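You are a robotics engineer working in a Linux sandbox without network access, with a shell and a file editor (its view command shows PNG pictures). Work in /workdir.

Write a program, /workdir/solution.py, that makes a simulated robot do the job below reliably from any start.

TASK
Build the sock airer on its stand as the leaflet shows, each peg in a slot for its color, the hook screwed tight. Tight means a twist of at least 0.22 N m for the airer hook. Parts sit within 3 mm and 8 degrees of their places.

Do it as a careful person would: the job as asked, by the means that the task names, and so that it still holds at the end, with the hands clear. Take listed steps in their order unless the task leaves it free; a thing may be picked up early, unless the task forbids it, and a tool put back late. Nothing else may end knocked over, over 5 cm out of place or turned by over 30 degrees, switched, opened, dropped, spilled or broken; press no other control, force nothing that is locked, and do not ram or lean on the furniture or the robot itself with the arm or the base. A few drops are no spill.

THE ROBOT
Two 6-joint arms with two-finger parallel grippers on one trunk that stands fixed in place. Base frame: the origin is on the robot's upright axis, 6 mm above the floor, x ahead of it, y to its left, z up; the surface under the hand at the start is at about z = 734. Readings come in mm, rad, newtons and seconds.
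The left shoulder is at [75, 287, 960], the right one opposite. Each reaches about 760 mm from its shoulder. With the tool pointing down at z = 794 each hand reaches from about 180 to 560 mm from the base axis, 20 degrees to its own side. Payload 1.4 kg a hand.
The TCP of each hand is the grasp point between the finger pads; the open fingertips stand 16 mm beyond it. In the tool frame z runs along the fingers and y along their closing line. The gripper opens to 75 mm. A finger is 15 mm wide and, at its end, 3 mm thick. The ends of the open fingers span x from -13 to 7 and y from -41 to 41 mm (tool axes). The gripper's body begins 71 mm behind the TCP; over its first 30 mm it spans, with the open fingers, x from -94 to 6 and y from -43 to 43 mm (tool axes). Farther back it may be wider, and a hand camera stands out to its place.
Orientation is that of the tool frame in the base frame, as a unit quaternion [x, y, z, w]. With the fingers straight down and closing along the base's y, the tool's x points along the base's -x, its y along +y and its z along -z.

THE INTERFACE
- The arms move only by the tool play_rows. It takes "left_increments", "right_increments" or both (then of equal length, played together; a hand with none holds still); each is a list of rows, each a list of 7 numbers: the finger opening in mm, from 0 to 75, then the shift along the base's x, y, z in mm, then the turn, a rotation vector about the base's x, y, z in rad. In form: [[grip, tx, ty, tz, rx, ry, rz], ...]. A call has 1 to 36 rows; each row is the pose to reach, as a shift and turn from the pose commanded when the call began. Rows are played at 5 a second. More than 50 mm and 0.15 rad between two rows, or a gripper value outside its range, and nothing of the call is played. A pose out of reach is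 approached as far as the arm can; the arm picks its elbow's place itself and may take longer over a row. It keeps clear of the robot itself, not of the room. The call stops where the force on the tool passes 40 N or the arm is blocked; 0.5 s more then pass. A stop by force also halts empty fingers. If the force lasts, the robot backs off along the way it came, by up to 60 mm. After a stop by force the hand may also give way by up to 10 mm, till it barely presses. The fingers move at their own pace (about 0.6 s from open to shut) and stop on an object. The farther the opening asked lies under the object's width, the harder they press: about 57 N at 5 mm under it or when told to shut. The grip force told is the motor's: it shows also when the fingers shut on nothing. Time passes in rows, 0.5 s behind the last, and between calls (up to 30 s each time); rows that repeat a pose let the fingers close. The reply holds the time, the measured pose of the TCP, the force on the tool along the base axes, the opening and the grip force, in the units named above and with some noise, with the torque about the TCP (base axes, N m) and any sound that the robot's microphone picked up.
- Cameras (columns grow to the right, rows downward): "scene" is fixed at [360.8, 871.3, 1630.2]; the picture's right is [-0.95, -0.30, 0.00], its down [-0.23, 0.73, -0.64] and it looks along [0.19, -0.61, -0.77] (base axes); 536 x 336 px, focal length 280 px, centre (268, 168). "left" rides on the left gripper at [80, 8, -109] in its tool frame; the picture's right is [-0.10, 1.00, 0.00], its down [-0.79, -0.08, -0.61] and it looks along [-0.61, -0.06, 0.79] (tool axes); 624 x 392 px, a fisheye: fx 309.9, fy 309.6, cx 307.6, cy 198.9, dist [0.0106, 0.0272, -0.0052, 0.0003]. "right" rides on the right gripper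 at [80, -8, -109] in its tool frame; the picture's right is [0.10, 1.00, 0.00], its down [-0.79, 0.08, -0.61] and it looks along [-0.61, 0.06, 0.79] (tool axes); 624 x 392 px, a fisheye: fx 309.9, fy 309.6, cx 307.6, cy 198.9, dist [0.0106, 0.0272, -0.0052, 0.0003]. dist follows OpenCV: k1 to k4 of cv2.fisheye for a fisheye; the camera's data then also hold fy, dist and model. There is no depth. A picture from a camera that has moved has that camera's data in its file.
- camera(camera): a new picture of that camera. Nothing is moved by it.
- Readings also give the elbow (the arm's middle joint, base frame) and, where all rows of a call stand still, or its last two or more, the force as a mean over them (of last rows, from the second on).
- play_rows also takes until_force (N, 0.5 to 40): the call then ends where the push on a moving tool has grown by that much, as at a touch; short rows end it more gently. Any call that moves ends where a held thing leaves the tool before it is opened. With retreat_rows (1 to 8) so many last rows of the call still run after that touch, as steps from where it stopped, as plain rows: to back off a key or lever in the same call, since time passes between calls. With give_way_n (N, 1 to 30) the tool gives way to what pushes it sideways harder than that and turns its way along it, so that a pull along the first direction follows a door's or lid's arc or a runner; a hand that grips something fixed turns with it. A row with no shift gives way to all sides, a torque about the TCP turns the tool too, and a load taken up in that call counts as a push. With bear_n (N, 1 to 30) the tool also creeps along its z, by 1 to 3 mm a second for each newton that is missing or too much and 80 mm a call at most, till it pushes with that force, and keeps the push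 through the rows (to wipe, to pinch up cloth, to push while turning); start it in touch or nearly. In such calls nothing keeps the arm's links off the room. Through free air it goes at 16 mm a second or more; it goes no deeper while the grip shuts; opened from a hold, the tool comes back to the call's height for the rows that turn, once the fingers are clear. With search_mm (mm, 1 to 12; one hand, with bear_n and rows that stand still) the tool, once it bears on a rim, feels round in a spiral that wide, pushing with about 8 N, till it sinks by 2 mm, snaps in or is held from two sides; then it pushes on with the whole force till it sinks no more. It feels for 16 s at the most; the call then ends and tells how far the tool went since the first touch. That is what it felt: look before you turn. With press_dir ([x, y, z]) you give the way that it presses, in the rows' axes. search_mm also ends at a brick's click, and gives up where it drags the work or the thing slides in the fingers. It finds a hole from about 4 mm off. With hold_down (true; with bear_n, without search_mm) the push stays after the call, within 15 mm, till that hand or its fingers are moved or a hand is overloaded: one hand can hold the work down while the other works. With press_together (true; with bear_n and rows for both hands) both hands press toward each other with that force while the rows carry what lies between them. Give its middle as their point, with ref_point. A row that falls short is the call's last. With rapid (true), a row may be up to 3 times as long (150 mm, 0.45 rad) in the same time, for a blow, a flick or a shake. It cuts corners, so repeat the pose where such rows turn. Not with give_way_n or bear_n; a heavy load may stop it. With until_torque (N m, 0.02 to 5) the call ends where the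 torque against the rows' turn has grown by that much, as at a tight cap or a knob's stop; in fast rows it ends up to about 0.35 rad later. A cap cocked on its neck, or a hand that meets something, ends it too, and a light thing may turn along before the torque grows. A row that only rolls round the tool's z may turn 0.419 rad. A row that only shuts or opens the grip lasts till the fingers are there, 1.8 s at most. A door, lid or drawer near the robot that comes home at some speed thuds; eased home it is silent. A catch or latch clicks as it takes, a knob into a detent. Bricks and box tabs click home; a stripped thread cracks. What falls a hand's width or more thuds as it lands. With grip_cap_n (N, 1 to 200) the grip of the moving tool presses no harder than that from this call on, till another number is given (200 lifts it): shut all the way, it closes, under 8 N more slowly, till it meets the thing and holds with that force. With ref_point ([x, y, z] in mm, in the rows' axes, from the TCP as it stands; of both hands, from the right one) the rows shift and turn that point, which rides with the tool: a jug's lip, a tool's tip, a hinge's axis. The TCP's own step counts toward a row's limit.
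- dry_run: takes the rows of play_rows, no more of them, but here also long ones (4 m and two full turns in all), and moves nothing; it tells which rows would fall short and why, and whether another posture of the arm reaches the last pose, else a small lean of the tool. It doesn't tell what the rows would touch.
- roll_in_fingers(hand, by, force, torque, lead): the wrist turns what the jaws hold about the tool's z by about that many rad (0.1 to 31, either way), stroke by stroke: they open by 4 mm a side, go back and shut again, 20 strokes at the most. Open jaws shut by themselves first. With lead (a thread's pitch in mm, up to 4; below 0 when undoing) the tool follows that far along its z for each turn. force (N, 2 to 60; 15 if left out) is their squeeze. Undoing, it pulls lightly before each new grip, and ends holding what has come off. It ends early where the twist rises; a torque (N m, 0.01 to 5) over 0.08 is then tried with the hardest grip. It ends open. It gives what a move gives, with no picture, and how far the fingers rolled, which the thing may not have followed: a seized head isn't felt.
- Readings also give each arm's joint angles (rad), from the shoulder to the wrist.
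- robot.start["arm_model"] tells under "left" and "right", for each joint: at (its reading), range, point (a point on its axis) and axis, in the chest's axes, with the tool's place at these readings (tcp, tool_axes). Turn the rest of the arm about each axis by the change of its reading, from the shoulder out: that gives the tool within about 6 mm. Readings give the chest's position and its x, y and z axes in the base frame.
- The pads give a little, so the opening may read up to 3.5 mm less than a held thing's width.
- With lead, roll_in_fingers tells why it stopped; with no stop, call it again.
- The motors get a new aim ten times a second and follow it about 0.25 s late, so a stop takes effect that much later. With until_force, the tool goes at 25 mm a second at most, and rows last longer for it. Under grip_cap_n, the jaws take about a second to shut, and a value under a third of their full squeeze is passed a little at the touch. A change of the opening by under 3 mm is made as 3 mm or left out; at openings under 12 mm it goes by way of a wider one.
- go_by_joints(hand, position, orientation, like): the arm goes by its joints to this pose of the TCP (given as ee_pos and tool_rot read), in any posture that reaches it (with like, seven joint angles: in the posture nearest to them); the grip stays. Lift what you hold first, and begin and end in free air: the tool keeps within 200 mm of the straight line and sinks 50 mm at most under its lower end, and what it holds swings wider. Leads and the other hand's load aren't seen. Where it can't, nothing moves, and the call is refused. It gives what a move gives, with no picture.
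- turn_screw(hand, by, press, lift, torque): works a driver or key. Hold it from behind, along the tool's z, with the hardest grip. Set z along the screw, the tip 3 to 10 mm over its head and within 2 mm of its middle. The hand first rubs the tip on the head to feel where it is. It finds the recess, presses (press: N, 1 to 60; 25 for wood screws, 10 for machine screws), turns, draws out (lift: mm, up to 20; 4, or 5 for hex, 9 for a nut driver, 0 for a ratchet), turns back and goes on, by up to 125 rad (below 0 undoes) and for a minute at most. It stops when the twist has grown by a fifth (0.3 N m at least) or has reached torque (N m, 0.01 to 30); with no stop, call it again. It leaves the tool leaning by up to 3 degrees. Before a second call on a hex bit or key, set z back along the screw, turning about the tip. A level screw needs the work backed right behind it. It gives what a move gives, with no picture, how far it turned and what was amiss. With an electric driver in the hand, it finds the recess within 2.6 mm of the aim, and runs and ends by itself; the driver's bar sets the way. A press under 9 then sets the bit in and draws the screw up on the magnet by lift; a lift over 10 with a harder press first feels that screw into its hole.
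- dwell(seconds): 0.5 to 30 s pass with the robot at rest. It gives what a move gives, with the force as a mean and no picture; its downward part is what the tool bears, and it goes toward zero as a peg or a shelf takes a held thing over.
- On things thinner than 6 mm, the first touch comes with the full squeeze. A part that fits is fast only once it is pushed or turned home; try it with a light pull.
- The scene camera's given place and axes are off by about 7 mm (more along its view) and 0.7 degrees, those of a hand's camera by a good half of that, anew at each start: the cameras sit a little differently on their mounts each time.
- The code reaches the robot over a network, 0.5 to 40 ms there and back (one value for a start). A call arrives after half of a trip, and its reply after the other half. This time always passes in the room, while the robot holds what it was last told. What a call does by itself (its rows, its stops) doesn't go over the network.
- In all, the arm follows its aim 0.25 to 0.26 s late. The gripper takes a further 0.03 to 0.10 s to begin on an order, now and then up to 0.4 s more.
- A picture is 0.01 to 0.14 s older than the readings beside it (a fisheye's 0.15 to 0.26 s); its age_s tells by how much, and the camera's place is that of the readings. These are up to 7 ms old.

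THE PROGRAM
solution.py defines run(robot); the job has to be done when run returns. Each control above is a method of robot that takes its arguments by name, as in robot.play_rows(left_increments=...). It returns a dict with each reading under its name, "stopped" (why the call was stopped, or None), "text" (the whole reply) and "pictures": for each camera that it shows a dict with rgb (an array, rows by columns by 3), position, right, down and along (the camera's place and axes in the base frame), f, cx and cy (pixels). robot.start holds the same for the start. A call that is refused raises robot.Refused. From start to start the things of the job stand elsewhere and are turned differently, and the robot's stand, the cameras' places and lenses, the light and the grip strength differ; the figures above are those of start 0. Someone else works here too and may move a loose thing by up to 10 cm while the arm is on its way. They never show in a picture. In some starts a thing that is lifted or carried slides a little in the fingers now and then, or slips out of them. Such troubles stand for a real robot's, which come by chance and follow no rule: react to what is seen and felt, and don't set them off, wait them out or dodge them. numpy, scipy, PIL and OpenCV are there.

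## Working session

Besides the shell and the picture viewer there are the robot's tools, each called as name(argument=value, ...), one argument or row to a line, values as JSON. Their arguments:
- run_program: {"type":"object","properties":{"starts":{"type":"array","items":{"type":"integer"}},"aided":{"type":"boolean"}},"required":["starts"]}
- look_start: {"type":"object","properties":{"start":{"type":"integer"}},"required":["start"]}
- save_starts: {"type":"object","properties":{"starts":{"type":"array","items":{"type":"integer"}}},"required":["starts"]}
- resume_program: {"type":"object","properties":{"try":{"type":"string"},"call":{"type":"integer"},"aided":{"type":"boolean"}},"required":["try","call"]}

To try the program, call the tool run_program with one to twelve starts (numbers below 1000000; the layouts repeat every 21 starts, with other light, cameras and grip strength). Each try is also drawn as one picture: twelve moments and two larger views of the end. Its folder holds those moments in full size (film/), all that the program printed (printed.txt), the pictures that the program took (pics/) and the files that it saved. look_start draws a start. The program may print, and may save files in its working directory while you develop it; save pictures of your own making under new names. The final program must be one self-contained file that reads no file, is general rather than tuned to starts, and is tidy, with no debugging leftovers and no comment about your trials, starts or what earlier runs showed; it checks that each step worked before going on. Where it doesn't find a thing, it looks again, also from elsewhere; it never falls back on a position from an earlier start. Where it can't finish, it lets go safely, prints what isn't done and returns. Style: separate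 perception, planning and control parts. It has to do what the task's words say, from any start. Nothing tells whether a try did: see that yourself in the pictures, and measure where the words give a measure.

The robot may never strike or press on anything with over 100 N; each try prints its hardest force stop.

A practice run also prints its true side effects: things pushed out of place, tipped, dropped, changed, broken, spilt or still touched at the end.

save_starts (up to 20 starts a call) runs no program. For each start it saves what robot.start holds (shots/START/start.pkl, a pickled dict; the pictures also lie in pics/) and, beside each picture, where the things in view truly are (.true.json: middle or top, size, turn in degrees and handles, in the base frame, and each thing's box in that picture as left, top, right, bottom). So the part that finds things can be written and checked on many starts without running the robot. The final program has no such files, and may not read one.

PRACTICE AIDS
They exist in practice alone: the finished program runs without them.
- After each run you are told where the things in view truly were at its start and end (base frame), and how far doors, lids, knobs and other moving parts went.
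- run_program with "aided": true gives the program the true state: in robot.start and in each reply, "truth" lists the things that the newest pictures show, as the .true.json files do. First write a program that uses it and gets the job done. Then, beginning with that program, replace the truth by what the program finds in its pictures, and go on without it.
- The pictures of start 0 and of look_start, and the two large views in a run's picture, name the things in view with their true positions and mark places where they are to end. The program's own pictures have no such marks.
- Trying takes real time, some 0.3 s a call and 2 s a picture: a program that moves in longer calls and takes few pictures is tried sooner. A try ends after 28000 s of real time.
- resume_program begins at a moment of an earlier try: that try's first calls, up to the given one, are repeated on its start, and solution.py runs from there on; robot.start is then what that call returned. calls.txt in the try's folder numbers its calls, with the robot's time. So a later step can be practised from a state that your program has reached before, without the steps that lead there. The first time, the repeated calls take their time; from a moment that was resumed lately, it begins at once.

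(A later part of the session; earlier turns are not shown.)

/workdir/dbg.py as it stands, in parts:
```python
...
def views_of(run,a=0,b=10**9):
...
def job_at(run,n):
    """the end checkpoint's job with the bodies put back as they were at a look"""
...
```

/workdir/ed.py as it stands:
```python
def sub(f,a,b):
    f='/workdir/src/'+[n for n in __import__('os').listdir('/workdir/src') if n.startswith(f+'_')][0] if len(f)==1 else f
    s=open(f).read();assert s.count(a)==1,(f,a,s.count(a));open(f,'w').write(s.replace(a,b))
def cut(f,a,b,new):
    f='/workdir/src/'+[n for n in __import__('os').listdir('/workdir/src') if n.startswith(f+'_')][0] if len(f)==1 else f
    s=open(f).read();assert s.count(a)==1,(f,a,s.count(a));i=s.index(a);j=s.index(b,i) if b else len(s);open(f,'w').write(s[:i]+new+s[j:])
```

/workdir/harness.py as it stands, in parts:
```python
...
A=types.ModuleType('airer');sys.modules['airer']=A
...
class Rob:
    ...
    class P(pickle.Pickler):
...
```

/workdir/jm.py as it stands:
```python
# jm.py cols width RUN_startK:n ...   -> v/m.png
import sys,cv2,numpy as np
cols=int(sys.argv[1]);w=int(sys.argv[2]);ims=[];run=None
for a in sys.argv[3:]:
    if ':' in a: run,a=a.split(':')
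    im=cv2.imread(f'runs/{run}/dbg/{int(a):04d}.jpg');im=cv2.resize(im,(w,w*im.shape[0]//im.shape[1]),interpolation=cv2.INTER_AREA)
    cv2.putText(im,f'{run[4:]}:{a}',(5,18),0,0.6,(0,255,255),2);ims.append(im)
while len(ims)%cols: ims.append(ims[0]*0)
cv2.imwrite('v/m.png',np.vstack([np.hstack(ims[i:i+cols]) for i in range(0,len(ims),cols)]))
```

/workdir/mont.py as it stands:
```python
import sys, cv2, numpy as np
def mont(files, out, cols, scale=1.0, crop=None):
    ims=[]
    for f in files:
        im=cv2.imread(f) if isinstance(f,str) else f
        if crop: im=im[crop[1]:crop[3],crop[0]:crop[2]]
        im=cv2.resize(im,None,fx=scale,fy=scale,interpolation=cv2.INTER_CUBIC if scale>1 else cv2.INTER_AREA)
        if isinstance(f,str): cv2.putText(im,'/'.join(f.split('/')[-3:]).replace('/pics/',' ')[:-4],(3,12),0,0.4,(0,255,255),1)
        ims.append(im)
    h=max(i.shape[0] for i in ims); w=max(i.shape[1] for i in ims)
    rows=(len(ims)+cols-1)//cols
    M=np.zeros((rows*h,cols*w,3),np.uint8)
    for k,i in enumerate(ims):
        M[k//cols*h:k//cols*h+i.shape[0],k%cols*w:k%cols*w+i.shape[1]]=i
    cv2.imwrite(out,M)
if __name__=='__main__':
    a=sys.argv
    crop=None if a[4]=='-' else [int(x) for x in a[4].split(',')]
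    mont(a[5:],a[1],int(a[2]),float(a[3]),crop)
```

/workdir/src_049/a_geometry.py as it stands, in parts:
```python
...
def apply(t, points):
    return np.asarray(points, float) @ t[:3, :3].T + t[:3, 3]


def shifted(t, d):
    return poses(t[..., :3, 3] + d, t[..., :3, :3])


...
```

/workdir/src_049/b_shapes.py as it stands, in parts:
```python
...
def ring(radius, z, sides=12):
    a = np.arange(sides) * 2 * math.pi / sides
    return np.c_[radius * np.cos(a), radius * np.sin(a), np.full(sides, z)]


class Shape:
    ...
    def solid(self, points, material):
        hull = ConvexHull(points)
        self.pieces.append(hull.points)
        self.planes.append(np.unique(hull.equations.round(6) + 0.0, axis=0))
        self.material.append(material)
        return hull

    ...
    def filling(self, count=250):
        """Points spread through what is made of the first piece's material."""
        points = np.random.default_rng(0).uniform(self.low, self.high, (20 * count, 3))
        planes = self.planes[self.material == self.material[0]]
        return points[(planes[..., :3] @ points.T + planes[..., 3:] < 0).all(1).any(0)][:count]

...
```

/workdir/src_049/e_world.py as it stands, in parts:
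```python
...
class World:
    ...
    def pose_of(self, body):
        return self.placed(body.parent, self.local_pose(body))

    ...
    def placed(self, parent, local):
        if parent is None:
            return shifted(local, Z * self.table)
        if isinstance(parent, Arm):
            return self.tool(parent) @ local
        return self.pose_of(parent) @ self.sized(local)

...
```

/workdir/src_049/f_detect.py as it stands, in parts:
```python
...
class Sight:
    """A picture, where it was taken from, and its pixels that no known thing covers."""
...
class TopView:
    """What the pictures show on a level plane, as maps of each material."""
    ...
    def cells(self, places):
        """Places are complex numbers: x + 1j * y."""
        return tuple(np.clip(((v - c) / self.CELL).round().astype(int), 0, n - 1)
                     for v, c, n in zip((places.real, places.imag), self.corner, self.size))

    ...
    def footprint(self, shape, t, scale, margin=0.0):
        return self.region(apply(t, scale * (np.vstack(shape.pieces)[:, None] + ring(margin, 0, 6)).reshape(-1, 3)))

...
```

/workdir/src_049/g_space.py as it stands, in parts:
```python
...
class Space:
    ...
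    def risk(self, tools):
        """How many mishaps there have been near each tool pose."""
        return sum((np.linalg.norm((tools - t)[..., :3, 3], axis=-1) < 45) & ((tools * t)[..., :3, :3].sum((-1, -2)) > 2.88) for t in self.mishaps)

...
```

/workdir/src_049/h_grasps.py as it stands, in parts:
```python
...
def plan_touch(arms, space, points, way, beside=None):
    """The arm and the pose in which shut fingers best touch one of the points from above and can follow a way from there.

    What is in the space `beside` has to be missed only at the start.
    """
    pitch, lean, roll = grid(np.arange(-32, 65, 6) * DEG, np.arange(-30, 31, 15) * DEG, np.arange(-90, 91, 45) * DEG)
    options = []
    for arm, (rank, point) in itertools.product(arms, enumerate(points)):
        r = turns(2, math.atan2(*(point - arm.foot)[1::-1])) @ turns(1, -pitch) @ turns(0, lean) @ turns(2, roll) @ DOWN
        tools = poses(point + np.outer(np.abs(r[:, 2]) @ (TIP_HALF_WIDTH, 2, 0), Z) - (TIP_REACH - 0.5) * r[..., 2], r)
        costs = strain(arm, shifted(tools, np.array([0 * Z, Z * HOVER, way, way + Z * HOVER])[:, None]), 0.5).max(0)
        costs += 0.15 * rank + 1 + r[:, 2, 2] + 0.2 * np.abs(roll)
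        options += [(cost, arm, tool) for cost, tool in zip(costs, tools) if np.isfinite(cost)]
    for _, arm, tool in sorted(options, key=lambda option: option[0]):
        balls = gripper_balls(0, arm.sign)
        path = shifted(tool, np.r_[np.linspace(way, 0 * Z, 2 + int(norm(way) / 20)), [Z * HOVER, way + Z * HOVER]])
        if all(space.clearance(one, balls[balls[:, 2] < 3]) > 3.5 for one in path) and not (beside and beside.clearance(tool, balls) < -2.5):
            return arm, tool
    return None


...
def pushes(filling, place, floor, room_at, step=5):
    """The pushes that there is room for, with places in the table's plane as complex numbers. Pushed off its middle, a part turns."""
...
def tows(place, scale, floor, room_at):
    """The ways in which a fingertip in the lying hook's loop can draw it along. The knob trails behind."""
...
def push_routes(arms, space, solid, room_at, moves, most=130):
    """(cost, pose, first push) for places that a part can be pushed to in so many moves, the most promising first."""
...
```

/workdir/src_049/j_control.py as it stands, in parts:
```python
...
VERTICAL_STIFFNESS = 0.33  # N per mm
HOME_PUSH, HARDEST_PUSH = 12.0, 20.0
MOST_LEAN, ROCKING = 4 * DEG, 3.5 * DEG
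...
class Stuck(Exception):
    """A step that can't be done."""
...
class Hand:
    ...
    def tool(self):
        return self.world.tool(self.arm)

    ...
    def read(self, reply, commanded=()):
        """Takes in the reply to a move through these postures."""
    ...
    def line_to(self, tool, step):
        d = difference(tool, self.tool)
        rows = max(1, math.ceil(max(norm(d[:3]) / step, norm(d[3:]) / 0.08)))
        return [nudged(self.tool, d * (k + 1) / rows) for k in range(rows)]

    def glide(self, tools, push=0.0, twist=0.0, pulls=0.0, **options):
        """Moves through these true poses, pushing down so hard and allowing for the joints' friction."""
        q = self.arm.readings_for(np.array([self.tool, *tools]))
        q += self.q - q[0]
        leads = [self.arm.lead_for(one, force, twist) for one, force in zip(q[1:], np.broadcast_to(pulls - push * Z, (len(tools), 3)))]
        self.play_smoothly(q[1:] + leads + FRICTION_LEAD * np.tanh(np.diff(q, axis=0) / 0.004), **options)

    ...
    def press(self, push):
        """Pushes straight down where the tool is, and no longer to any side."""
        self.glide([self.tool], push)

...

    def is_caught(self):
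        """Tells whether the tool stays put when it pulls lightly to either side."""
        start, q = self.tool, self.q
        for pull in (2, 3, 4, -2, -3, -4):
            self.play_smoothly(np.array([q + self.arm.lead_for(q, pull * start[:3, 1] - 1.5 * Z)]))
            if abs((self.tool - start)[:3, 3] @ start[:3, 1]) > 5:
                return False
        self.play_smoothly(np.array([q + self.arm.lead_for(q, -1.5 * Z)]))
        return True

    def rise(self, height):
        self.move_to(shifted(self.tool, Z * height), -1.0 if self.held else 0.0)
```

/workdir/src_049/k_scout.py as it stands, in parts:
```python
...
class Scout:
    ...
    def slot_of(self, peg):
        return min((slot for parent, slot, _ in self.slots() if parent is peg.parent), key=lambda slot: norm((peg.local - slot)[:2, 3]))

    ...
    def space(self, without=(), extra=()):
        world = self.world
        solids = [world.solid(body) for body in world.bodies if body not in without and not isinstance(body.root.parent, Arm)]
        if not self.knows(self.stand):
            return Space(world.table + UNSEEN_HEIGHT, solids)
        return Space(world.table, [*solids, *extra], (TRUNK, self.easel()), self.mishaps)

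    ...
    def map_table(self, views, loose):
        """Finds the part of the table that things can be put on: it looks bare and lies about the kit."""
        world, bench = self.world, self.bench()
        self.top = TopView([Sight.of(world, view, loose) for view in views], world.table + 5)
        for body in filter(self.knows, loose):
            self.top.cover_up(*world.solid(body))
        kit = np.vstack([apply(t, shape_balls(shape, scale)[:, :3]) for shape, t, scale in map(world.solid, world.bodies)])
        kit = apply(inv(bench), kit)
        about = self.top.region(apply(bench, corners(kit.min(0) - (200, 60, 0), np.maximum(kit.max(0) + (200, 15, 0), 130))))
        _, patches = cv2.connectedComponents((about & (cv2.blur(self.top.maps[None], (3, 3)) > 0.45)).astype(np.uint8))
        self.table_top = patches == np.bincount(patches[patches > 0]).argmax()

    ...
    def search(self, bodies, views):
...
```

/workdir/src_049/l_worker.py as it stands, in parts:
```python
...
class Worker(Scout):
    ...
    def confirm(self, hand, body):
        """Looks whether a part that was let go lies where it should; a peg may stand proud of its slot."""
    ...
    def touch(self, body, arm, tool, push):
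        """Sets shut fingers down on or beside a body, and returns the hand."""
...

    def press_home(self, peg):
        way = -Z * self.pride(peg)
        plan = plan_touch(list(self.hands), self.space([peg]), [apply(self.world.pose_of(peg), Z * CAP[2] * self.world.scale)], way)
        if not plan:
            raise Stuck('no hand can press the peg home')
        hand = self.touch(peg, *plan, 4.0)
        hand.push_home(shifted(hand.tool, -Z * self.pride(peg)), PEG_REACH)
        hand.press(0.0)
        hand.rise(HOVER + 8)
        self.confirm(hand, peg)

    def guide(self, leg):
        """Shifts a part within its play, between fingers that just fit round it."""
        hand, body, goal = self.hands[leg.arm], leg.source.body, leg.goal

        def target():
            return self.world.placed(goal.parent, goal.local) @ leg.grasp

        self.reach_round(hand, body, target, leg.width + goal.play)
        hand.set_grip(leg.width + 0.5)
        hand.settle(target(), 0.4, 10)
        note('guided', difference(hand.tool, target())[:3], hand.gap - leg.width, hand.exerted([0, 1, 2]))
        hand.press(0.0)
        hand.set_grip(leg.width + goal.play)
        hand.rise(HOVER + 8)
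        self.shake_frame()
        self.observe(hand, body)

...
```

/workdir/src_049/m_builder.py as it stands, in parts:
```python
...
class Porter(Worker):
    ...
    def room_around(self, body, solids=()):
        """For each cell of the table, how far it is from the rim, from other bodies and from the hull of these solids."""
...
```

```bash
cd /workdir && cat > t98.py <<'E'
"""gripped pushes: height before and after rocking"""
import glob,re,sys,numpy as np,collections
rows=[]
for f in sorted(sum([glob.glob(f'runs/{r}_start*/log.txt') for r in sys.argv[1:]],[])):
    L=open(f).read().split('\n');seq=None;tilt=0
    for l in L:
        if l.startswith('route peg'):
            m=re.search(r"'(\d+)', 'w(\d+)'",l);tilt=m and m.groups()
        if l.startswith('entry'): seq=[];rk=[]
        if seq is None: continue
        m=re.match(r'\s*play (\d+) (\d+) \S+ tool \[([^\]]*)\] f \[([^\]]*)\].*gap (\S+)',l)
        if m: seq.append((int(m.group(1)),int(m.group(2)),*(np.array(m.group(k).split(),float) for k in (3,4))))
        if l.startswith('rocked'): rk.append((int(l.split()[1]),float(l.split()[-1]),len(seq)-1))
        if l.startswith('left') or 'PRINT' in l or 'call' in l:
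            if rk:
                h0=rk[0][1]+seq[rk[0][2]-1][2][2]-seq[rk[0][2]][2][2]
                rows.append((f[5:-8],seq[0][0],tilt,h0,-seq[rk[0][2]-1][3][2],rk,l[:60]))
            elif not l.startswith('left') and seq: print(f[5:-8],seq[0][0],tilt,['%.0f/%.0fN'%(t[2]-seq[0][2][2],-F[2]) for _,n,t,F in seq][-6:],l[:90])
            seq=None
print(len(rows))
H=np.array([(r[3],r[5][-1][1]) for r in rows])
print('before rocking',np.histogram(H[:,0],[-30,-8,-5,-3,-1,1,3,6,10,16,50]));print('after',np.histogram(H[:,1],[-100,-20,-12,-8,-5,-3,-1,1,3,6,10,16,50]))
for r in rows:
    if r[3]>1 or r[5][-1][1]<-14 or not r[6].startswith('left'): print(r[0],r[1],r[2],'%.1f at %.0fN'%r[3:5],' '.join('%d:%.0f'%k[:2] for k in r[5]),'' if r[6].startswith('left') else r[6])
E
python3 t98.py 045 047 049 | cut -c1-200
```

```text
045_start2 607 ('40', '15') ['0/4N', '-13/3N', '-25/3N', '-33/6N', '-34/14N']   call 612 play_rows None left hand out of reach, approached as far as the arm can: row 6 
045_start2 647 ('44', '15') ['0/4N', '-12/5N', '-25/5N', '-33/12N']   call 651 play_rows None left hand out of reach, approached as far as the arm can: row 4 
045_start4 587 ('44', '17') ['0/3N', '-11/4N', '-23/4N', '-34/6N', '-40/14N']   call 592 play_rows None left hand out of reach, approached as far as the arm can: row 16
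045_start6 961 ('48', '15') ['0/7N', '-12/8N', '-22/9N', '-35/9N', '-42/16N']   call 966 play_rows None left hand out of reach, approached as far as the arm can: row 4 
047_start22 989 ('48', '16') ['0/2N', '-12/4N', '-26/2N', '-34/6N', '-39/18N']   call 994 play_rows None left hand out of reach, approached as far as the arm can: row 5 
242
before rocking (array([33, 81, 50, 34, 27, 11,  1,  2,  1,  2]), array([-30,  -8,  -5,  -3,  -1,   1,   3,   6,  10,  16,  50]))
after (array([ 0, 26, 94, 57, 21, 16, 25,  3,  0,  0,  0,  0]), array([-100,  -20,  -12,   -8,   -5,   -3,   -1,    1,    3,    6,   10,
         16,   50]))
045_start10 713 ('16', '15') 2.0 at 13N 12:1 12:1 16:0 20:-0 
045_start12 943 ('60', '21') -9.1 at 6N 12:-14 12:-15 
045_start15 881 ('36', '15') -8.3 at 10N 12:-10   call 889 play_rows None right hand out of reach, approache
045_start19 690 ('44', '16') -8.6 at 6N 12:-13 12:-15 12:-15 
045_start19 831 ('44', '16') -10.5 at 7N 12:-14 12:-16 12:-15 
045_start4 734 ('36', '17') -10.0 at 10N 12:-13 12:-14 12:-14 
045_start4 814 ('16', '17') 1.4 at 8N 12:1 12:0 16:-0 
045_start4 959 ('24', '17') 1.4 at 9N 12:-2 12:-4 12:-4 
045_start6 695 ('40', '15') 2.2 at 8N 12:1 12:1 12:-0 
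045_start6 854 ('40', '15') -9.7 at 9N 12:-13 12:-14 12:-14 
045_start6 890 ('16', '15') 39.0 at 14N 12:21 12:5 12:1 12:-0 12:-1 
047_start14 1439 ('20', '22') 2.6 at 10N 12:2 12:2 16:1 16:2 20:1 
047_start35 667 ('60', '16') 21.2 at 8N 12:13 12:12 12:11 12:10 16:7 16:8 20:4 20:3 
047_start35 1285 ('60', '22') -8.2 at 6N 12:-13 12:-15 12:-16 12:-16 
047_start35 1353 ('20', '22') 1.3 at 11N 12:1 12:1 16:1 20:1 
047_start37 1390 ('52', '21') -8.4 at 6N 12:-13 12:-14 12:-16 12:-16 
049_start21 1144 ('60', '22') -9.6 at 8N 12:-14 12:-14 
049_start56 759 ('16', '16') 2.1 at 8N 12:1 12:0 16:-0 
049_start56 1014 ('20', '22') 1.6 at 14N 12:1 12:1 16:1 20:-0 20:-0 
049_start56 1508 ('20', '22') 3.8 at 9N 12:3 12:3 16:3 20:2 
049_start76 905 ('12', '15') 1.6 at 14N 12:1 12:1 16:1 20:1 
049_start79 793 ('48', '15') 9.7 at 8N 12:-11 12:-13 12:-14 
049_start79 824 ('44', '15') 2.4 at 11N 12:-7 12:-8 12:-9 
049_start79 893 ('64', '15') 9.9 at 11N 12:-5 12:-12 12:-13 12:-14 
049_start79 990 ('8', '15') 1.1 at 9N 12:1 12:0 16:0 20:-1 20:-1 
049_start79 1422 ('52', '21') 11.4 at 2N 12:-12 12:-14 12:-14 
```

```bash
cd /workdir && python3 - <<'E'
from ed import *
cut('l','    def press_home(self, peg):','    def guide(self, leg):','''    def press_home(self, peg):
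        def cap_at(local):
            return apply(self.world.placed(peg.parent, local), Z * CAP[2] * self.world.scale)

        cap, slot = cap_at(peg.local), self.slot_of(peg)
        plan = plan_touch(list(self.hands), self.space([peg]), [cap], cap_at(slot) - cap)
        if not plan:
            raise Stuck('no hand can press the peg home')
        self.mishaps.append(plan[1])
        hand = self.touch(peg, *plan, 3.0)
        hand.bear_down(shifted(plan[1], cap_at(slot) - cap))
        hand.rise(HOVER + 8)
        self.confirm(hand, peg)

''')
sub('j','''    def is_caught(self):''','''    def bear_down(self, tool):
        """Presses something down to a pose with the fingertips. As they may slide off, they press no harder than they must."""
        push, height = 3.5, self.tool[2, 3] - tool[2, 3]
        while height > -16 and push < np.interp(height, (-6, 0), (SURE_TIP_PUSH, HARDEST_TIP_PUSH)):
            aim = shifted(tool, Z * (height - 3))
            wiggle = shifted(aim, np.r_[ring(2, 0, 8), [0 * Z]]) if push > 6 and height > 2 else ()
            self.glide([*self.line_to(aim, 2.0), *wiggle], push)
            height, before = self.tool[2, 3] - tool[2, 3], height
            push += before - height < 3
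        note('bore %.1f N to %.1f' % (push, height))
        self.press(0.0)

    def is_caught(self):''')
sub('j',"HOME_PUSH, HARDEST_PUSH = 12.0, 20.0","HOME_PUSH, HARDEST_PUSH, SURE_TIP_PUSH, HARDEST_TIP_PUSH = 12.0, 20.0, 8.0, 11.0")
sub('h',"costs += 0.15 * rank + 1 + r[:, 2, 2] + 0.2 * np.abs(roll)","costs += 0.15 * rank + 1 + r[:, 2, 2] + 0.2 * np.abs(roll) + 0.3 * space.risk(tools)")
E
python3 jm.py 3 530 $(ls runs/049_start58/dbg/*.jpg | sed 's/.*\/0*//; s/.jpg//' | awk '$1>55 && $1<200' | awk 'NR%4==1' | head -9 | sed '1s/^/049_start58:/')
```

```text
(no output)
```

View /workdir/v/m.png

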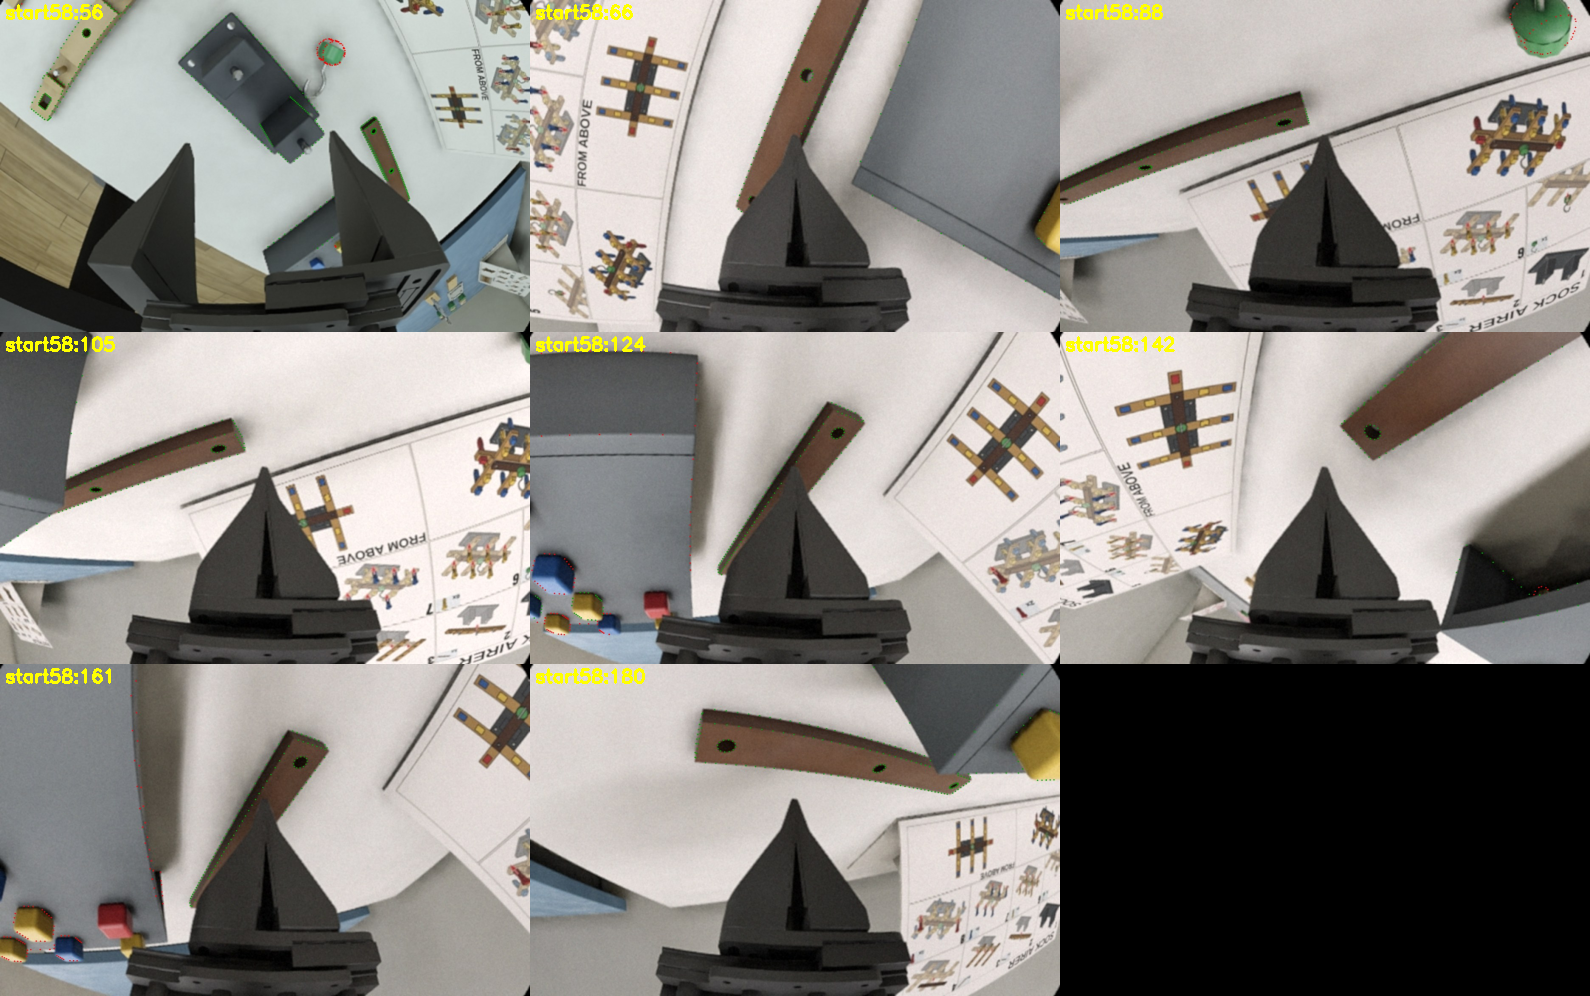

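```bash
cd /workdir && cat > t99.py <<'E'
from dbg import *
np.set_printoptions(precision=2)
A.note=lambda *a:None
ims=[]
for run in sys.argv[1:]:
    ns=[int(f[-8:-4]) for f in sorted(glob.glob(f'runs/{run}/dbg/*.pkl'))]
    J=job_at(run,ns[6]);W=J.world;h=J.hook;P=W.pose_of(h)
    print(run,ns[6],'knob',apply(P,Z*8),'loop',apply(P,Z*55*W.scale),'up',P[2,:3],'table',W.table)
    room=J.room_around(h);ra=lambda p:room[J.top.cells(p)];sp=J.space([h]);arms=list(J.hands)
    T=list(tows(P,W.scale,sp.floor,ra));U_=list(pushes(W.scale*HOOK.filling(),P,sp.floor,ra))
    print(' tows',[(p.way[:2].round().tolist(),bool(plan_touch(arms,sp,[p.contact],p.way))) for p in T])
    print(' pushes',[(p.contact[:2].round().tolist(),p.way[:2].round().tolist()) for p in U_])
    print(' routes',[(r[2].way[:2].round().tolist(),r[2].in_loop) for r in push_routes(arms,sp,W.solid(h),ra,1)])
    im=cv2.cvtColor(np.clip(room*4,0,255).astype(np.uint8),cv2.COLOR_GRAY2BGR);im[J.top.footprint(*W.solid(h))]=(0,200,0)
    i,j=J.top.cells(np.array([P[0,3]+1j*P[1,3]]));i,j=i[0],j[0]
    ims.append(cv2.resize(im[i-70:i+40,j-60:j+60],None,fx=4,fy=4,interpolation=0))
mont(ims,'v/m.png',3)
E
python3 t99.py 049_start58 049_start79 047_start37
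```

```text
049_start58 66 knob [677.96  21.46 759.77] loop [675.73  17.89 804.36] up [-0.09 -0.01  1.  ] table 745.6281085574344
 tows [([0.0, 35.0], False), ([-17.0, 30.0], False), ([-30.0, -17.0], True), ([-18.0, -30.0], True), ([-0.0, -35.0], True), ([0.0, 70.0], False), ([-35.0, -61.0], True), ([-0.0, -70.0], True), ([0.0, 120.0], False), ([-60.0, -104.0], False)]
 pushes [([681.0, 35.0], [-6.0, -34.0]), ([681.0, 35.0], [-13.0, -69.0])]
 routes []
049_start79 63 knob [677.52  22.12 757.08] loop [636.79   4.23 751.63] up [-0.37  0.92 -0.12] table 743.1843180456359
 tows [([-0.0, -35.0], True), ([18.0, -30.0], False), ([-0.0, -70.0], True), ([35.0, -61.0], False)]
 pushes [([670.0, 33.0], [17.0, -31.0]), ([683.0, 9.0], [-17.0, 31.0]), ([670.0, 33.0], [33.0, -62.0])]
 routes [([-0.0, -70.0], True), ([-0.0, -35.0], True), ([-17.0, 31.0], False)]
047_start37 64 knob [676.63  22.57 759.27] loop [635.92   4.99 753.39] up [-0.41  0.9  -0.13] table 745.4141554846221
 tows [([-0.0, -35.0], True), ([18.0, -30.0], False), ([-0.0, -70.0], True), ([35.0, -61.0], False)]
 pushes [([669.0, 34.0], [16.0, -31.0]), ([682.0, 10.0], [-16.0, 31.0]), ([684.0, 27.0], [-31.0, -16.0]), ([669.0, 34.0], [33.0, -62.0])]
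 routes [([-0.0, -70.0], True), ([-16.0, 31.0], False), ([-0.0, -35.0], True)]
```

View /workdir/v/m.png

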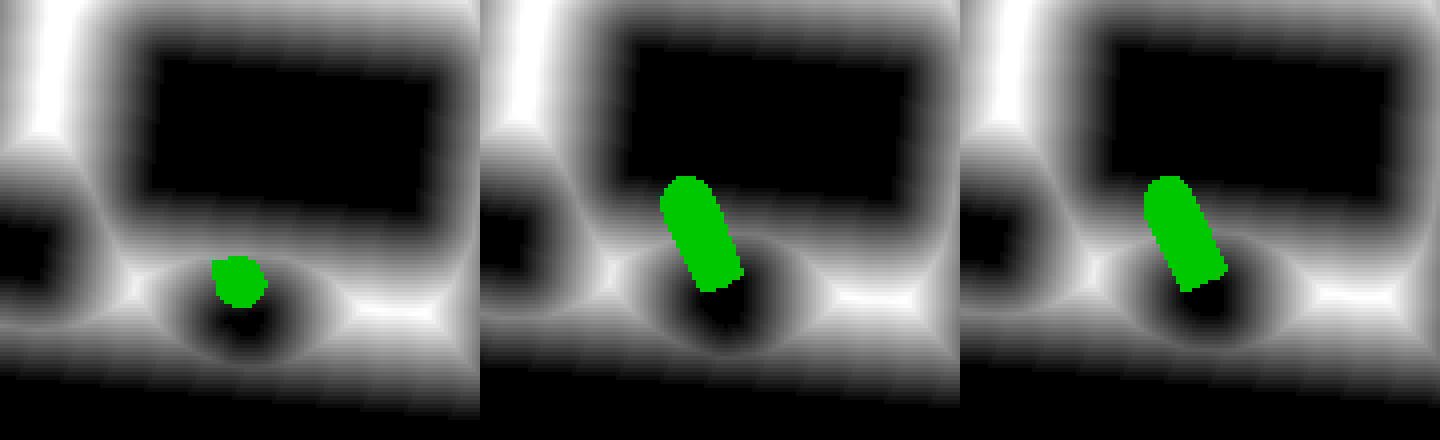

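```bash
cd /workdir && cat src/f_detect.py
```

```text
# =============================================================================
# Perception 3: finding things of which nothing is known yet.
# =============================================================================

def colour_masks(picture):
    _, yellowness, redness = np.moveaxis(picture.features, -1, 0)
    bright = picture.rgb.max(2) > 0.25
    masks = {YELLOW: (yellowness > 0.3) & (redness < 0.25) & (redness > -0.08),
             BLUE: (yellowness < -0.27) & (redness < -0.12),
             RED: redness > 0.42,
             GREEN: (redness < -0.25) & (yellowness > -0.15)}
    return {colour: mask & picture.free & (bright | (colour == GREEN)) for colour, mask in masks.items()}


def blobs(picture, camera, height, colours, sizes, usable=True):
    """Patches of a colour whose size, at this height, is within the given range: colour, pixel, place."""
    found, masks = [], colour_masks(picture)
    for colour in colours:
        mask = cv2.morphologyEx((masks[colour] & usable).astype(np.uint8), cv2.MORPH_OPEN, np.ones((3, 3), np.uint8))
        _, _, stats, centres = cv2.connectedComponentsWithStats(mask)
        for area, pixel in zip(stats[1:, 4], centres[1:]):
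            ray = camera[:3, :3] @ picture.lens.rays(pixel)
            distance = (height - camera[2, 3]) / min(ray[2], -1e-3)
            if area >= 15 and sizes[0] < math.sqrt(area) * distance / picture.lens.f[0] < sizes[1]:
                found.append((colour, pixel, camera[:3, 3] + distance * ray))
    return found


def find_rack(picture, camera, table):
    """Matches the pattern of peg caps. Returns the rack's pose on the table, cap centres in its frame, and their pixels."""
    caps = np.array([slot + Z * CAP[2] / 2 for slot, _ in RACK_SLOTS])
    found = blobs(picture, camera, table + caps[0, 2], PEGS, (12, 32))
    if len(found) < 7:
        return None
    model, seen = caps[:, 0] + 1j * caps[:, 1], np.array([complex(*place[:2]) for _, _, place in found])
    alike = np.array([colour for _, colour in RACK_SLOTS])[:, None] == [colour for colour, _, _ in found]
    best = (6, None)
    for (a, i), (b, j) in itertools.combinations(np.argwhere(alike), 2):
        if not 0 < abs(model[a] - model[b]) < 120:
            continue
        turn = (seen[i] - seen[j]) / (model[a] - model[b])
        if 0.75 < abs(turn) < 1.35:
            origin = seen[i] - turn * model[a]
            distance = np.where(alike, np.abs((origin + turn * model)[:, None] - seen), np.inf)
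            score = np.maximum(0, 1 - (distance.min(1) / 22) ** 2).sum()
            if score > best[0]:
                best = score, (origin, turn, distance)
    if best[1] is None:
        return None
    origin, turn, distance = best[1]
    matched = distance.min(1) < 18
    pixels = np.array([pixel for _, pixel, _ in found])[distance.argmin(1)]
    return flat_pose((origin.real, origin.imag, 0), np.angle(turn)), caps[matched], pixels[matched]


def material_odds(picture):
    """For each pixel, how much it looks like table, wood, the brown strip, the dark stand or the green knob."""
    lightness, yellowness, redness = np.moveaxis(picture.features, -1, 0)

    def within(value, low, high, soft):
        return np.clip(np.minimum(value - low, high - value) / soft + 0.5, 0, 1)

    return {TABLE: within(lightness, -0.2, 1, 0.1) * within(yellowness, -0.13, 0.13, 0.08) * within(redness, -0.07, 0.07, 0.04),
            WOOD: within(lightness, -0.42, 1, 0.1) * within(yellowness, 0.2, 1.2, 0.1) * within(redness, 0.03, 0.27, 0.05),
            BROWN: within(lightness, -0.9, -0.2, 0.1) * within(yellowness, 0.15, 1.2, 0.1) * within(redness, 0.2, 0.7, 0.08),
            DARK: within(lightness, -2, -0.3, 0.1) * within(yellowness, -0.3, 0.12, 0.08) * within(redness, -0.14, 0.1, 0.05),
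            GREEN: within(yellowness, -0.15, 0.8, 0.1) * within(redness, -1.2, -0.22, 0.1)}


def silhouette(picture, camera, solids, skip=None):
    covered = np.zeros(picture.free.shape, np.uint8)
    for shape, t, scale in solids:
        for piece, material in zip(shape.pieces, shape.material):
            if material == skip:
                continue
            points = apply(inv(camera) @ t, scale * (piece if len(piece) > 8 else (piece[:, None] + piece).reshape(-1, 3) / 2))
            if points[:, 2].min() > 0:
                cv2.fillConvexPoly(covered, cv2.convexHull((8 * picture.lens.project(points)).round().astype(np.int32)), 1, shift=3)
    return covered


@dataclass
class Sight:
    """A picture, where it was taken from, and its pixels that no known thing covers."""
    picture: Picture
    camera: np.ndarray
    usable: np.ndarray

    @staticmethod
    def of(world, view, without=()):
        camera = world.camera(view)
        covered = silhouette(view.picture, camera, [world.solid(body) for body in world.bodies if body not in without])
        return Sight(view.picture, camera, view.picture.free & (cv2.dilate(covered, np.ones((3, 3), np.uint8)) == 0))

    def pixels(self, points):
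        return self.picture.lens.project(apply(inv(self.camera), points))

    def shows(self, points):
        uv = self.pixels(points)
        free = self.picture.is_free(uv)
        u, v = np.moveaxis(np.where(free[..., None], uv, 0).round().astype(int), -1, 0)
        return free & self.usable[v, u]

    def likeness(self, solids, colour):
        """For each solid, how well its outline agrees with the patch of this colour that it lies on."""
        masks = [silhouette(self.picture, self.camera, [solid], STEEL) for solid in solids]
        x, y, w, h = cv2.boundingRect(np.bitwise_or.reduce(masks))
        window = np.s_[y:y + h, x:x + w]
        usable = self.usable[window]
        patch = colour_masks(self.picture)[colour][window] & usable
        masks = np.array([mask[window] > 0 for mask in masks]) & usable
        return ((masks & patch).sum((1, 2)) + 1) / ((masks | patch).sum((1, 2)) + 10)

    def coverage(self, solids, shape, places, scale):
        """For each place of a peg among these solids, how many more pixels of its colour it would cover than others."""
        picture, colour = self.picture, shape.material[0]
        caps = self.pixels(np.vstack([apply(t, scale * shape.pieces[0]) for t in places]))
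        step = max(1, np.ptp(caps, axis=0).prod() / 2500) ** 0.5
        uv = grid(*map(np.arange, caps.min(0), caps.max(0), (step, step))).T
        uv = uv[picture.is_free(uv)]
        if not len(uv):
            return np.zeros(len(places))
        origin, rays = self.camera[:3, 3], picture.lens.rays(uv) @ self.camera[:3, :3].T
        depth, material, _ = cast(solids, origin, rays)
        _, yellowness, redness = picture.sample(picture.features, uv[None])[0].T
        tint = {YELLOW: yellowness - 2.2 * np.abs(redness) - 0.24, BLUE: -0.5 * yellowness - 0.1, RED: 0.4 * redness - 0.19}[colour]
        votes = np.clip(tint / 0.12, -1, 1) * (material != colour) * step ** 2
        return np.array([votes @ (cast([(shape, t, scale)], origin, rays)[0] < depth) for t in places])

    def wire_contrast(self, places, scale):
        """For each pose of the hook, how much a thin line stands out where its wire would be."""
        wire = scale * np.concatenate([np.linspace(a, b, 3, endpoint=False) for a, b in zip(WIRE[:-1], WIRE[1:])])
        points = np.array([apply(t, wire) for t in places])
        across = unit(np.cross(np.gradient(points, axis=1), points - self.camera[:3, 3]))
        left, a, b, c, right = (self.picture.sample(self.picture.features, self.pixels(points + d * across))
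                                for d in (-4.5, -1.1, 0, 1.1, 4.5))
        contrast = np.mean([np.minimum(*(np.linalg.norm(v - side, axis=-1) for side in (left, right))) for v in (a, b, c)], 0)
        contrast = np.clip(contrast - 0.7 * np.linalg.norm(left - right, axis=-1), 0, 0.1)
        return (np.sqrt(contrast) * self.shows(points)).mean(1)

    def hole_contrast(self, places, scale):
        """For each pose of the hook, whether the knob's hole shows dark where it should."""
        points = np.array([apply(t, scale * np.r_[ring(2, 0, 6), ring(9, 0, 6)]) for t in places])
        lightness = self.picture.sample(self.picture.features, self.pixels(points))[..., 0]
        facing = np.array([t[:3, 2] @ unit(t[:3, 3] - self.camera[:3, 3]) for t in places])
        darkness = np.median(lightness[:, 6:], axis=1) - lightness[:, :6].min(1)
        return np.clip(darkness - 0.12, -0.12, 0.12) * np.clip(3 * facing - 0.6, 0, 1)


def resting(shape, scale, r, xy):
    """The pose on the table with this attitude and with the first piece's middle over xy."""
    points = scale * np.vstack(shape.pieces) @ r.T
    return pose(np.r_[xy - (scale * r @ shape.pieces[0].mean(0))[:2], -points[:, 2].min()], r)


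def lying(shape, roll):
    """The attitude in which a thing that is rolled so lies on its first piece and on its far end, which points along x."""
    way = np.sign(shape.pieces[-1][:, 2].mean() - shape.pieces[0][:, 2].mean())
    r = turns(1, way * (90 + np.arange(20)) * DEG) @ rot(Z * roll)
    head, tail = ((np.vstack(pieces) @ r[:, 2].T).min(0) for pieces in (shape.pieces[:1], shape.pieces[1:]))
    return r[np.abs(head - tail).argmin()]


def settled(shape, scale, local):
    """The pose on the table that a thing falls into from one that is near it."""
    r = local[:3, :3]
    if shape.material[0] in (WOOD, BROWN) or r[2, 2] > UPRIGHT:
        axis = r[:, np.abs(r[2]).argmax()]
        r = rot(unit(np.cross(axis, Z * np.sign(axis[2]))) * math.acos(min(1, abs(axis[2])))) @ r
    return resting(shape, scale, r, apply(local, scale * shape.pieces[0].mean(0))[:2])


def spots_of(sights, height, colour, sizes):
    """Places where the pictures agree on a patch of a colour, the best attested first; with each, the sights that show it best."""
    found = [(sight, place) for sight in sights for _, _, place in blobs(sight.picture, sight.camera, height, [colour], sizes, sight.usable)]

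    def worth(entry):
        sight, place = entry
        away = sight.camera[:3, 3] - place
        return sight.shows(place + np.r_[ring(22, 0), ring(50, -8)]).mean() ** 2 * away[2] / norm(away) ** 2

    while found:
        places = np.array([place for _, place in found])
        near = np.linalg.norm(places[:, None] - places, axis=2) < 14
        best = near[near.sum(1).argmax()]
        yield np.median(places[best], axis=0), sorted(itertools.compress(found, best), key=worth)[::-1][:4]
        found = list(itertools.compress(found, ~best))


def hook_poses(spot, witnesses, table, scale, most=4):
    """The likeliest poses on the table, with their scores, for a hook whose knob is at this spot."""
    attitudes = [np.eye(3)] + [lying(HOOK, roll * DEG) for roll in (-110, -70, 70, 110)]
    places = [resting(HOOK, scale, rot(Z * yaw * DEG) @ r, spot[:2]) for r in attitudes for yaw in range(0, 360, 6)]
    scores = 0
    for sight, place in witnesses:
        raised = [shifted(t, np.r_[(place - spot)[:2], table]) for t in places]
        scores += (sight.likeness([(HOOK, t, scale) for t in raised], GREEN) + 2 * sight.wire_contrast(raised, scale)
                   + sight.hole_contrast(raised, scale))
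    axes = np.array(places)[:, :3, 2]
    for _ in range(most):
        k = scores.argmax()
        yield scores[k] / len(witnesses), places[k]
        scores[axes @ axes[k] > 0.85] = -np.inf


class TopView:
    """What the pictures show on a level plane, as maps of each material."""

    CELL = 2.5

    def __init__(self, sights, height, low=(-350, -750), high=(1000, 1200)):
        self.corner = np.array(low, float)
        self.size = np.ceil((high - self.corner) / self.CELL).astype(int)
        self.xy = self.corner + self.CELL * np.dstack(np.indices(self.size))
        points = np.dstack([self.xy, np.full(self.size, height)]).astype(np.float32)
        self.weight = np.zeros(self.size, np.float32)
        totals = dict.fromkeys((TABLE, WOOD, BROWN, DARK, GREEN), 0)
        for sight in sights:
            picture, camera, usable = sight.picture, sight.camera, sight.usable
            seen = apply(inv(camera), points).astype(np.float32)
            uv = picture.lens.project(seen).astype(np.float32)
            distance = np.linalg.norm(seen, axis=-1)
            steepness = (camera[2, 3] - height) / distance
            weight = cv2.remap(usable.astype(np.float32), uv, None, cv2.INTER_NEAREST) * (steepness > 0.35)
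            weight *= steepness ** 4 * (400 / np.maximum(distance, 200)) ** 2
            self.weight += weight
            for material, odds in material_odds(picture).items():
                totals[material] = totals[material] + weight * cv2.remap(odds, uv, None, cv2.INTER_LINEAR)
        self.maps = {material: total / (self.weight + 1e-6) for material, total in totals.items()}
        self.maps[None] = np.maximum(self.maps[TABLE], 0.6 * (self.weight == 0))

    def cells(self, places):
        """Places are complex numbers: x + 1j * y."""
        return tuple(np.clip(((v - c) / self.CELL).round().astype(int), 0, n - 1)
                     for v, c, n in zip((places.real, places.imag), self.corner, self.size))

    def region(self, points):
        """The cells within the hull of these points."""
        outline = cv2.convexHull(np.stack(self.cells(points[:, :2] @ (1, 1j))[::-1], 1).astype(np.int32))
        return cv2.fillConvexPoly(np.zeros(self.size, np.uint8), outline, 1) > 0

    def footprint(self, shape, t, scale, margin=0.0):
        return self.region(apply(t, scale * (np.vstack(shape.pieces)[:, None] + ring(margin, 0, 6)).reshape(-1, 3)))

    def matches(self, material, length, width, most=4):
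        """Poses on the table for a rectangle of this material with bare table around it, the likeliest first."""
        along, ends, sides = np.linspace(-1, 1, 14)[:, None] * (length / 2 - 5), np.array([[-1], [1]]), np.array([-1j, 1j])
        across = np.array([-1j, 0, 1j]) * (width / 2 - 5)
        inside, beside = (along + sides * (width / 2 - 4)).ravel(), (along + sides * (width / 2 + 8)).ravel()
        tips, beyond = (ends * (length / 2 + d) + across for d in (-5, 6))

        def scores(centres, yaws):
            def mean(kind, points):
                return self.maps[kind][self.cells(centres[:, None] + np.exp(1j * yaws)[:, None] * points)].mean(1)

            return (mean(material, inside) ** 2 * mean(None, beside) * (0.5 + 0.5 * mean(None, beyond.ravel()))
                    * (0.3 + 0.7 * mean(material, tips[0]) * mean(material, tips[1])))

        window = int(2 * width / self.CELL)
        likely = (cv2.blur(self.maps[material], (5, 5)) > 0.45) & (cv2.blur(self.maps[None], (window, window)) > 0.2)
        centres = self.xy[::2, ::2][likely[::2, ::2]] @ (1, 1j)
        yaws = np.arange(0, 180, 2.5) * DEG
        table = np.array([scores(centres, np.full(len(centres), yaw)) for yaw in yaws])
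        for _ in range(most):
            if table.max(initial=0) < 0.1:
                return
            k, i = np.unravel_index(table.argmax(), table.shape)
            table[np.outer(np.abs(wrap(yaws - yaws[k], math.pi)) < 0.3, np.abs(centres - centres[i]) < 0.8 * STRIP_WIDTH)] = 0
            dx, dy, turn = grid(np.arange(-8, 9), np.arange(-8, 9), np.arange(-8, 9) * 0.4 * DEG)
            values = scores(centres[i] + dx + 1j * dy, yaws[k] + turn)
            dx, dy, turn = (np.average(v, weights=(values / values.max()) ** 30) for v in (dx, dy, turn))
            yield flat_pose((centres[i].real + dx, centres[i].imag + dy, 0), yaws[k] + turn)

    def cover_up(self, shape, t, scale):
        """Takes a thing that has been found off the maps."""
        covered = self.footprint(shape, t, scale, 7)
        for material, values in self.maps.items():
            values[covered] = 0.6 if material is None else 0


LOOKS_LIKE = {YELLOW: [WOOD], WOOD: [YELLOW, BROWN], BROWN: [RED, YELLOW], RED: [BROWN]}


class Traces:
    """Where over the table the pictures show a shape's colour that no known thing accounts for. Finds what lies anyhow."""

    def __init__(self, world, views, shape, top, area):
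        self.shape, self.scale, self.floor, self.layers = shape, world.scale, world.table, []
        self.xy = top.xy[ndimage.find_objects(area.astype(int))[0]][::2, ::2]
        material, solids = shape.material[0], [world.solid(body) for body in world.bodies]
        for view in views:
            picture, camera = view.picture, world.camera(view)
            coloured = {**material_odds(picture), **colour_masks(picture)}[material] > 0.5
            rays = picture.lens.rays(np.dstack(np.indices(coloured.shape)[::-1])[::2, ::2]) @ camera[:3, :3].T
            depth, known, _ = (v.reshape(rays.shape[:2]) for v in cast(solids, camera[:3, 3], rays.reshape(-1, 3)))
            ground = camera[:3, 3] + rays * (camera[2, 3] - world.table) / np.maximum(-rays[..., 2:], 1e-2)
            explained = np.isin(known, [material, *LOOKS_LIKE.get(material, ())]) | np.isinf(depth) & ~area[top.cells(ground @ (1, 1j, 0))]
            explained = cv2.resize(cv2.dilate(explained.astype(np.uint8), np.ones((3, 3), np.uint8)), coloured.shape[::-1])
            votes = np.where(coloured, explained == 0, -1.5) * picture.free
            self.layers.append((picture.lens, inv(camera), cv2.GaussianBlur(votes.astype(np.float32), (0, 0), 1.5),
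                                np.minimum(depth, 1e4).astype(np.float32)))

    def votes(self, points):
        """For rows of points: by how many pictures each is borne out, less those that speak against it."""
        total = 0
        for lens, to_camera, votes, depth in self.layers:
            seen = apply(to_camera, points).astype(np.float32)
            uv = lens.project(seen).astype(np.float32)
            in_sight = np.linalg.norm(seen, axis=-1) < cv2.remap(depth, uv / 2, None, cv2.INTER_NEAREST)
            total = total + in_sight * cv2.remap(votes, uv, None, cv2.INTER_LINEAR)
        return np.where(points[..., 2] > self.floor, total, -len(self.layers))

    def clouds(self):
        """The points of each lump, the largest first."""
        points = np.array([np.dstack([self.xy, np.full(self.xy.shape[:2], self.floor + height)]) for height in range(4, 140, 5)])
        votes = np.array([self.votes(level) for level in points])
        labels, count = ndimage.label(ndimage.binary_dilation(votes > 1.3))
        labels[votes <= 1.3] = 0
        weights = np.bincount(labels.ravel(), votes.ravel(), count + 1)[1:]
        return [points[labels == k + 1] for k in np.argsort(-weights) if weights[k] > 15]

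    def poses(self, cloud, most=4):
        """The poses in which the shape fills a lump best, with their scores."""
        rng, filling = np.random.default_rng(0), self.scale * self.shape.filling()
        middle = filling.mean(0)
        own, lump = (np.linalg.eigh(np.cov(points.T))[1] for points in (filling, cloud))
        own, lump = own * np.linalg.det(own), lump * np.linalg.det(lump)
        own_spread = np.r_[6, 6, 10, np.minimum(0.5, 6 / np.linalg.norm(np.cross((filling - middle)[:, None], own.T), axis=-1).mean(0))]
        found = []
        for flip, roll in grid((0, math.pi), np.arange(4) * math.pi / 2).T:
            t, spread = pose(cloud.mean(0), lump @ rot(X * flip) @ rot(Z * roll)), own_spread
            for _ in range(14):
                steps = rng.normal(size=(100, 6)) * spread
                tried = t @ nudged(np.eye(4), steps) @ pose(-middle @ own, own.T)
                scores = self.votes(filling @ tried[:, :3, :3].transpose(0, 2, 1) + tried[:, None, :3, 3]).mean(1)
                best = steps[np.argsort(-scores)[:12]]
                t, spread = t @ nudged(np.eye(4), best.mean(0)), 0.4 * spread + 0.6 * np.sqrt((best ** 2).mean(0))
            found.append((scores.max() / len(self.layers), t @ pose(-middle @ own, own.T)))
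        return sorted(found, key=lambda one: -one[0])[:most]
```

```bash
cd /workdir && cat > t100.py <<'E'
from dbg import *
A.note=lambda *a:None
ims=[]
for run in sys.argv[1:]:
    ns=[int(f[-8:-4]) for f in sorted(glob.glob(f'runs/{run}/dbg/*.pkl'))]
    J=job_at(run,ns[0]);W=J.world
    _,_,views=views_of(run,0,ns[0]-1)
    for v in views: v.arm=W.arms[v.arm.side]
    old=J.table_top.copy()
    J.map_table(views,[*J.strips,J.hook])
    im=np.dstack([old*255,J.table_top*255,J.table_top*255]).astype(np.uint8)
    for b in [*J.strips,J.hook,J.stand,J.rack]: im[J.top.footprint(*W.solid(b))]=(0,160,0)
    ims.append(im[::-1,::-1][40:460,60:720])
mont(ims,'v/m.png',2)
E
python3 - <<'E'
from ed import *
sub('k',"TopView([Sight.of(world, view, loose) for view in views], world.table + 5)","TopView([Sight.of(world, view, margin=2) for view in views], world.table + 5)")
sub('f',"def of(world, view, without=()):","def of(world, view, without=(), margin=1):")
sub('f',"(cv2.dilate(covered, np.ones((3, 3), np.uint8)) == 0))\n\n    def pixels","(cv2.dilate(covered, None, iterations=margin) == 0))\n\n    def pixels")
E
ls runs/049_start79/pics | head -5; python3 t100.py 049_start79 049_start56 045_start2 045_start4 045_start8 045_start15
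```

```text
000_left.json
000_left.png
000_right.json
000_right.png
000_scene.json
```

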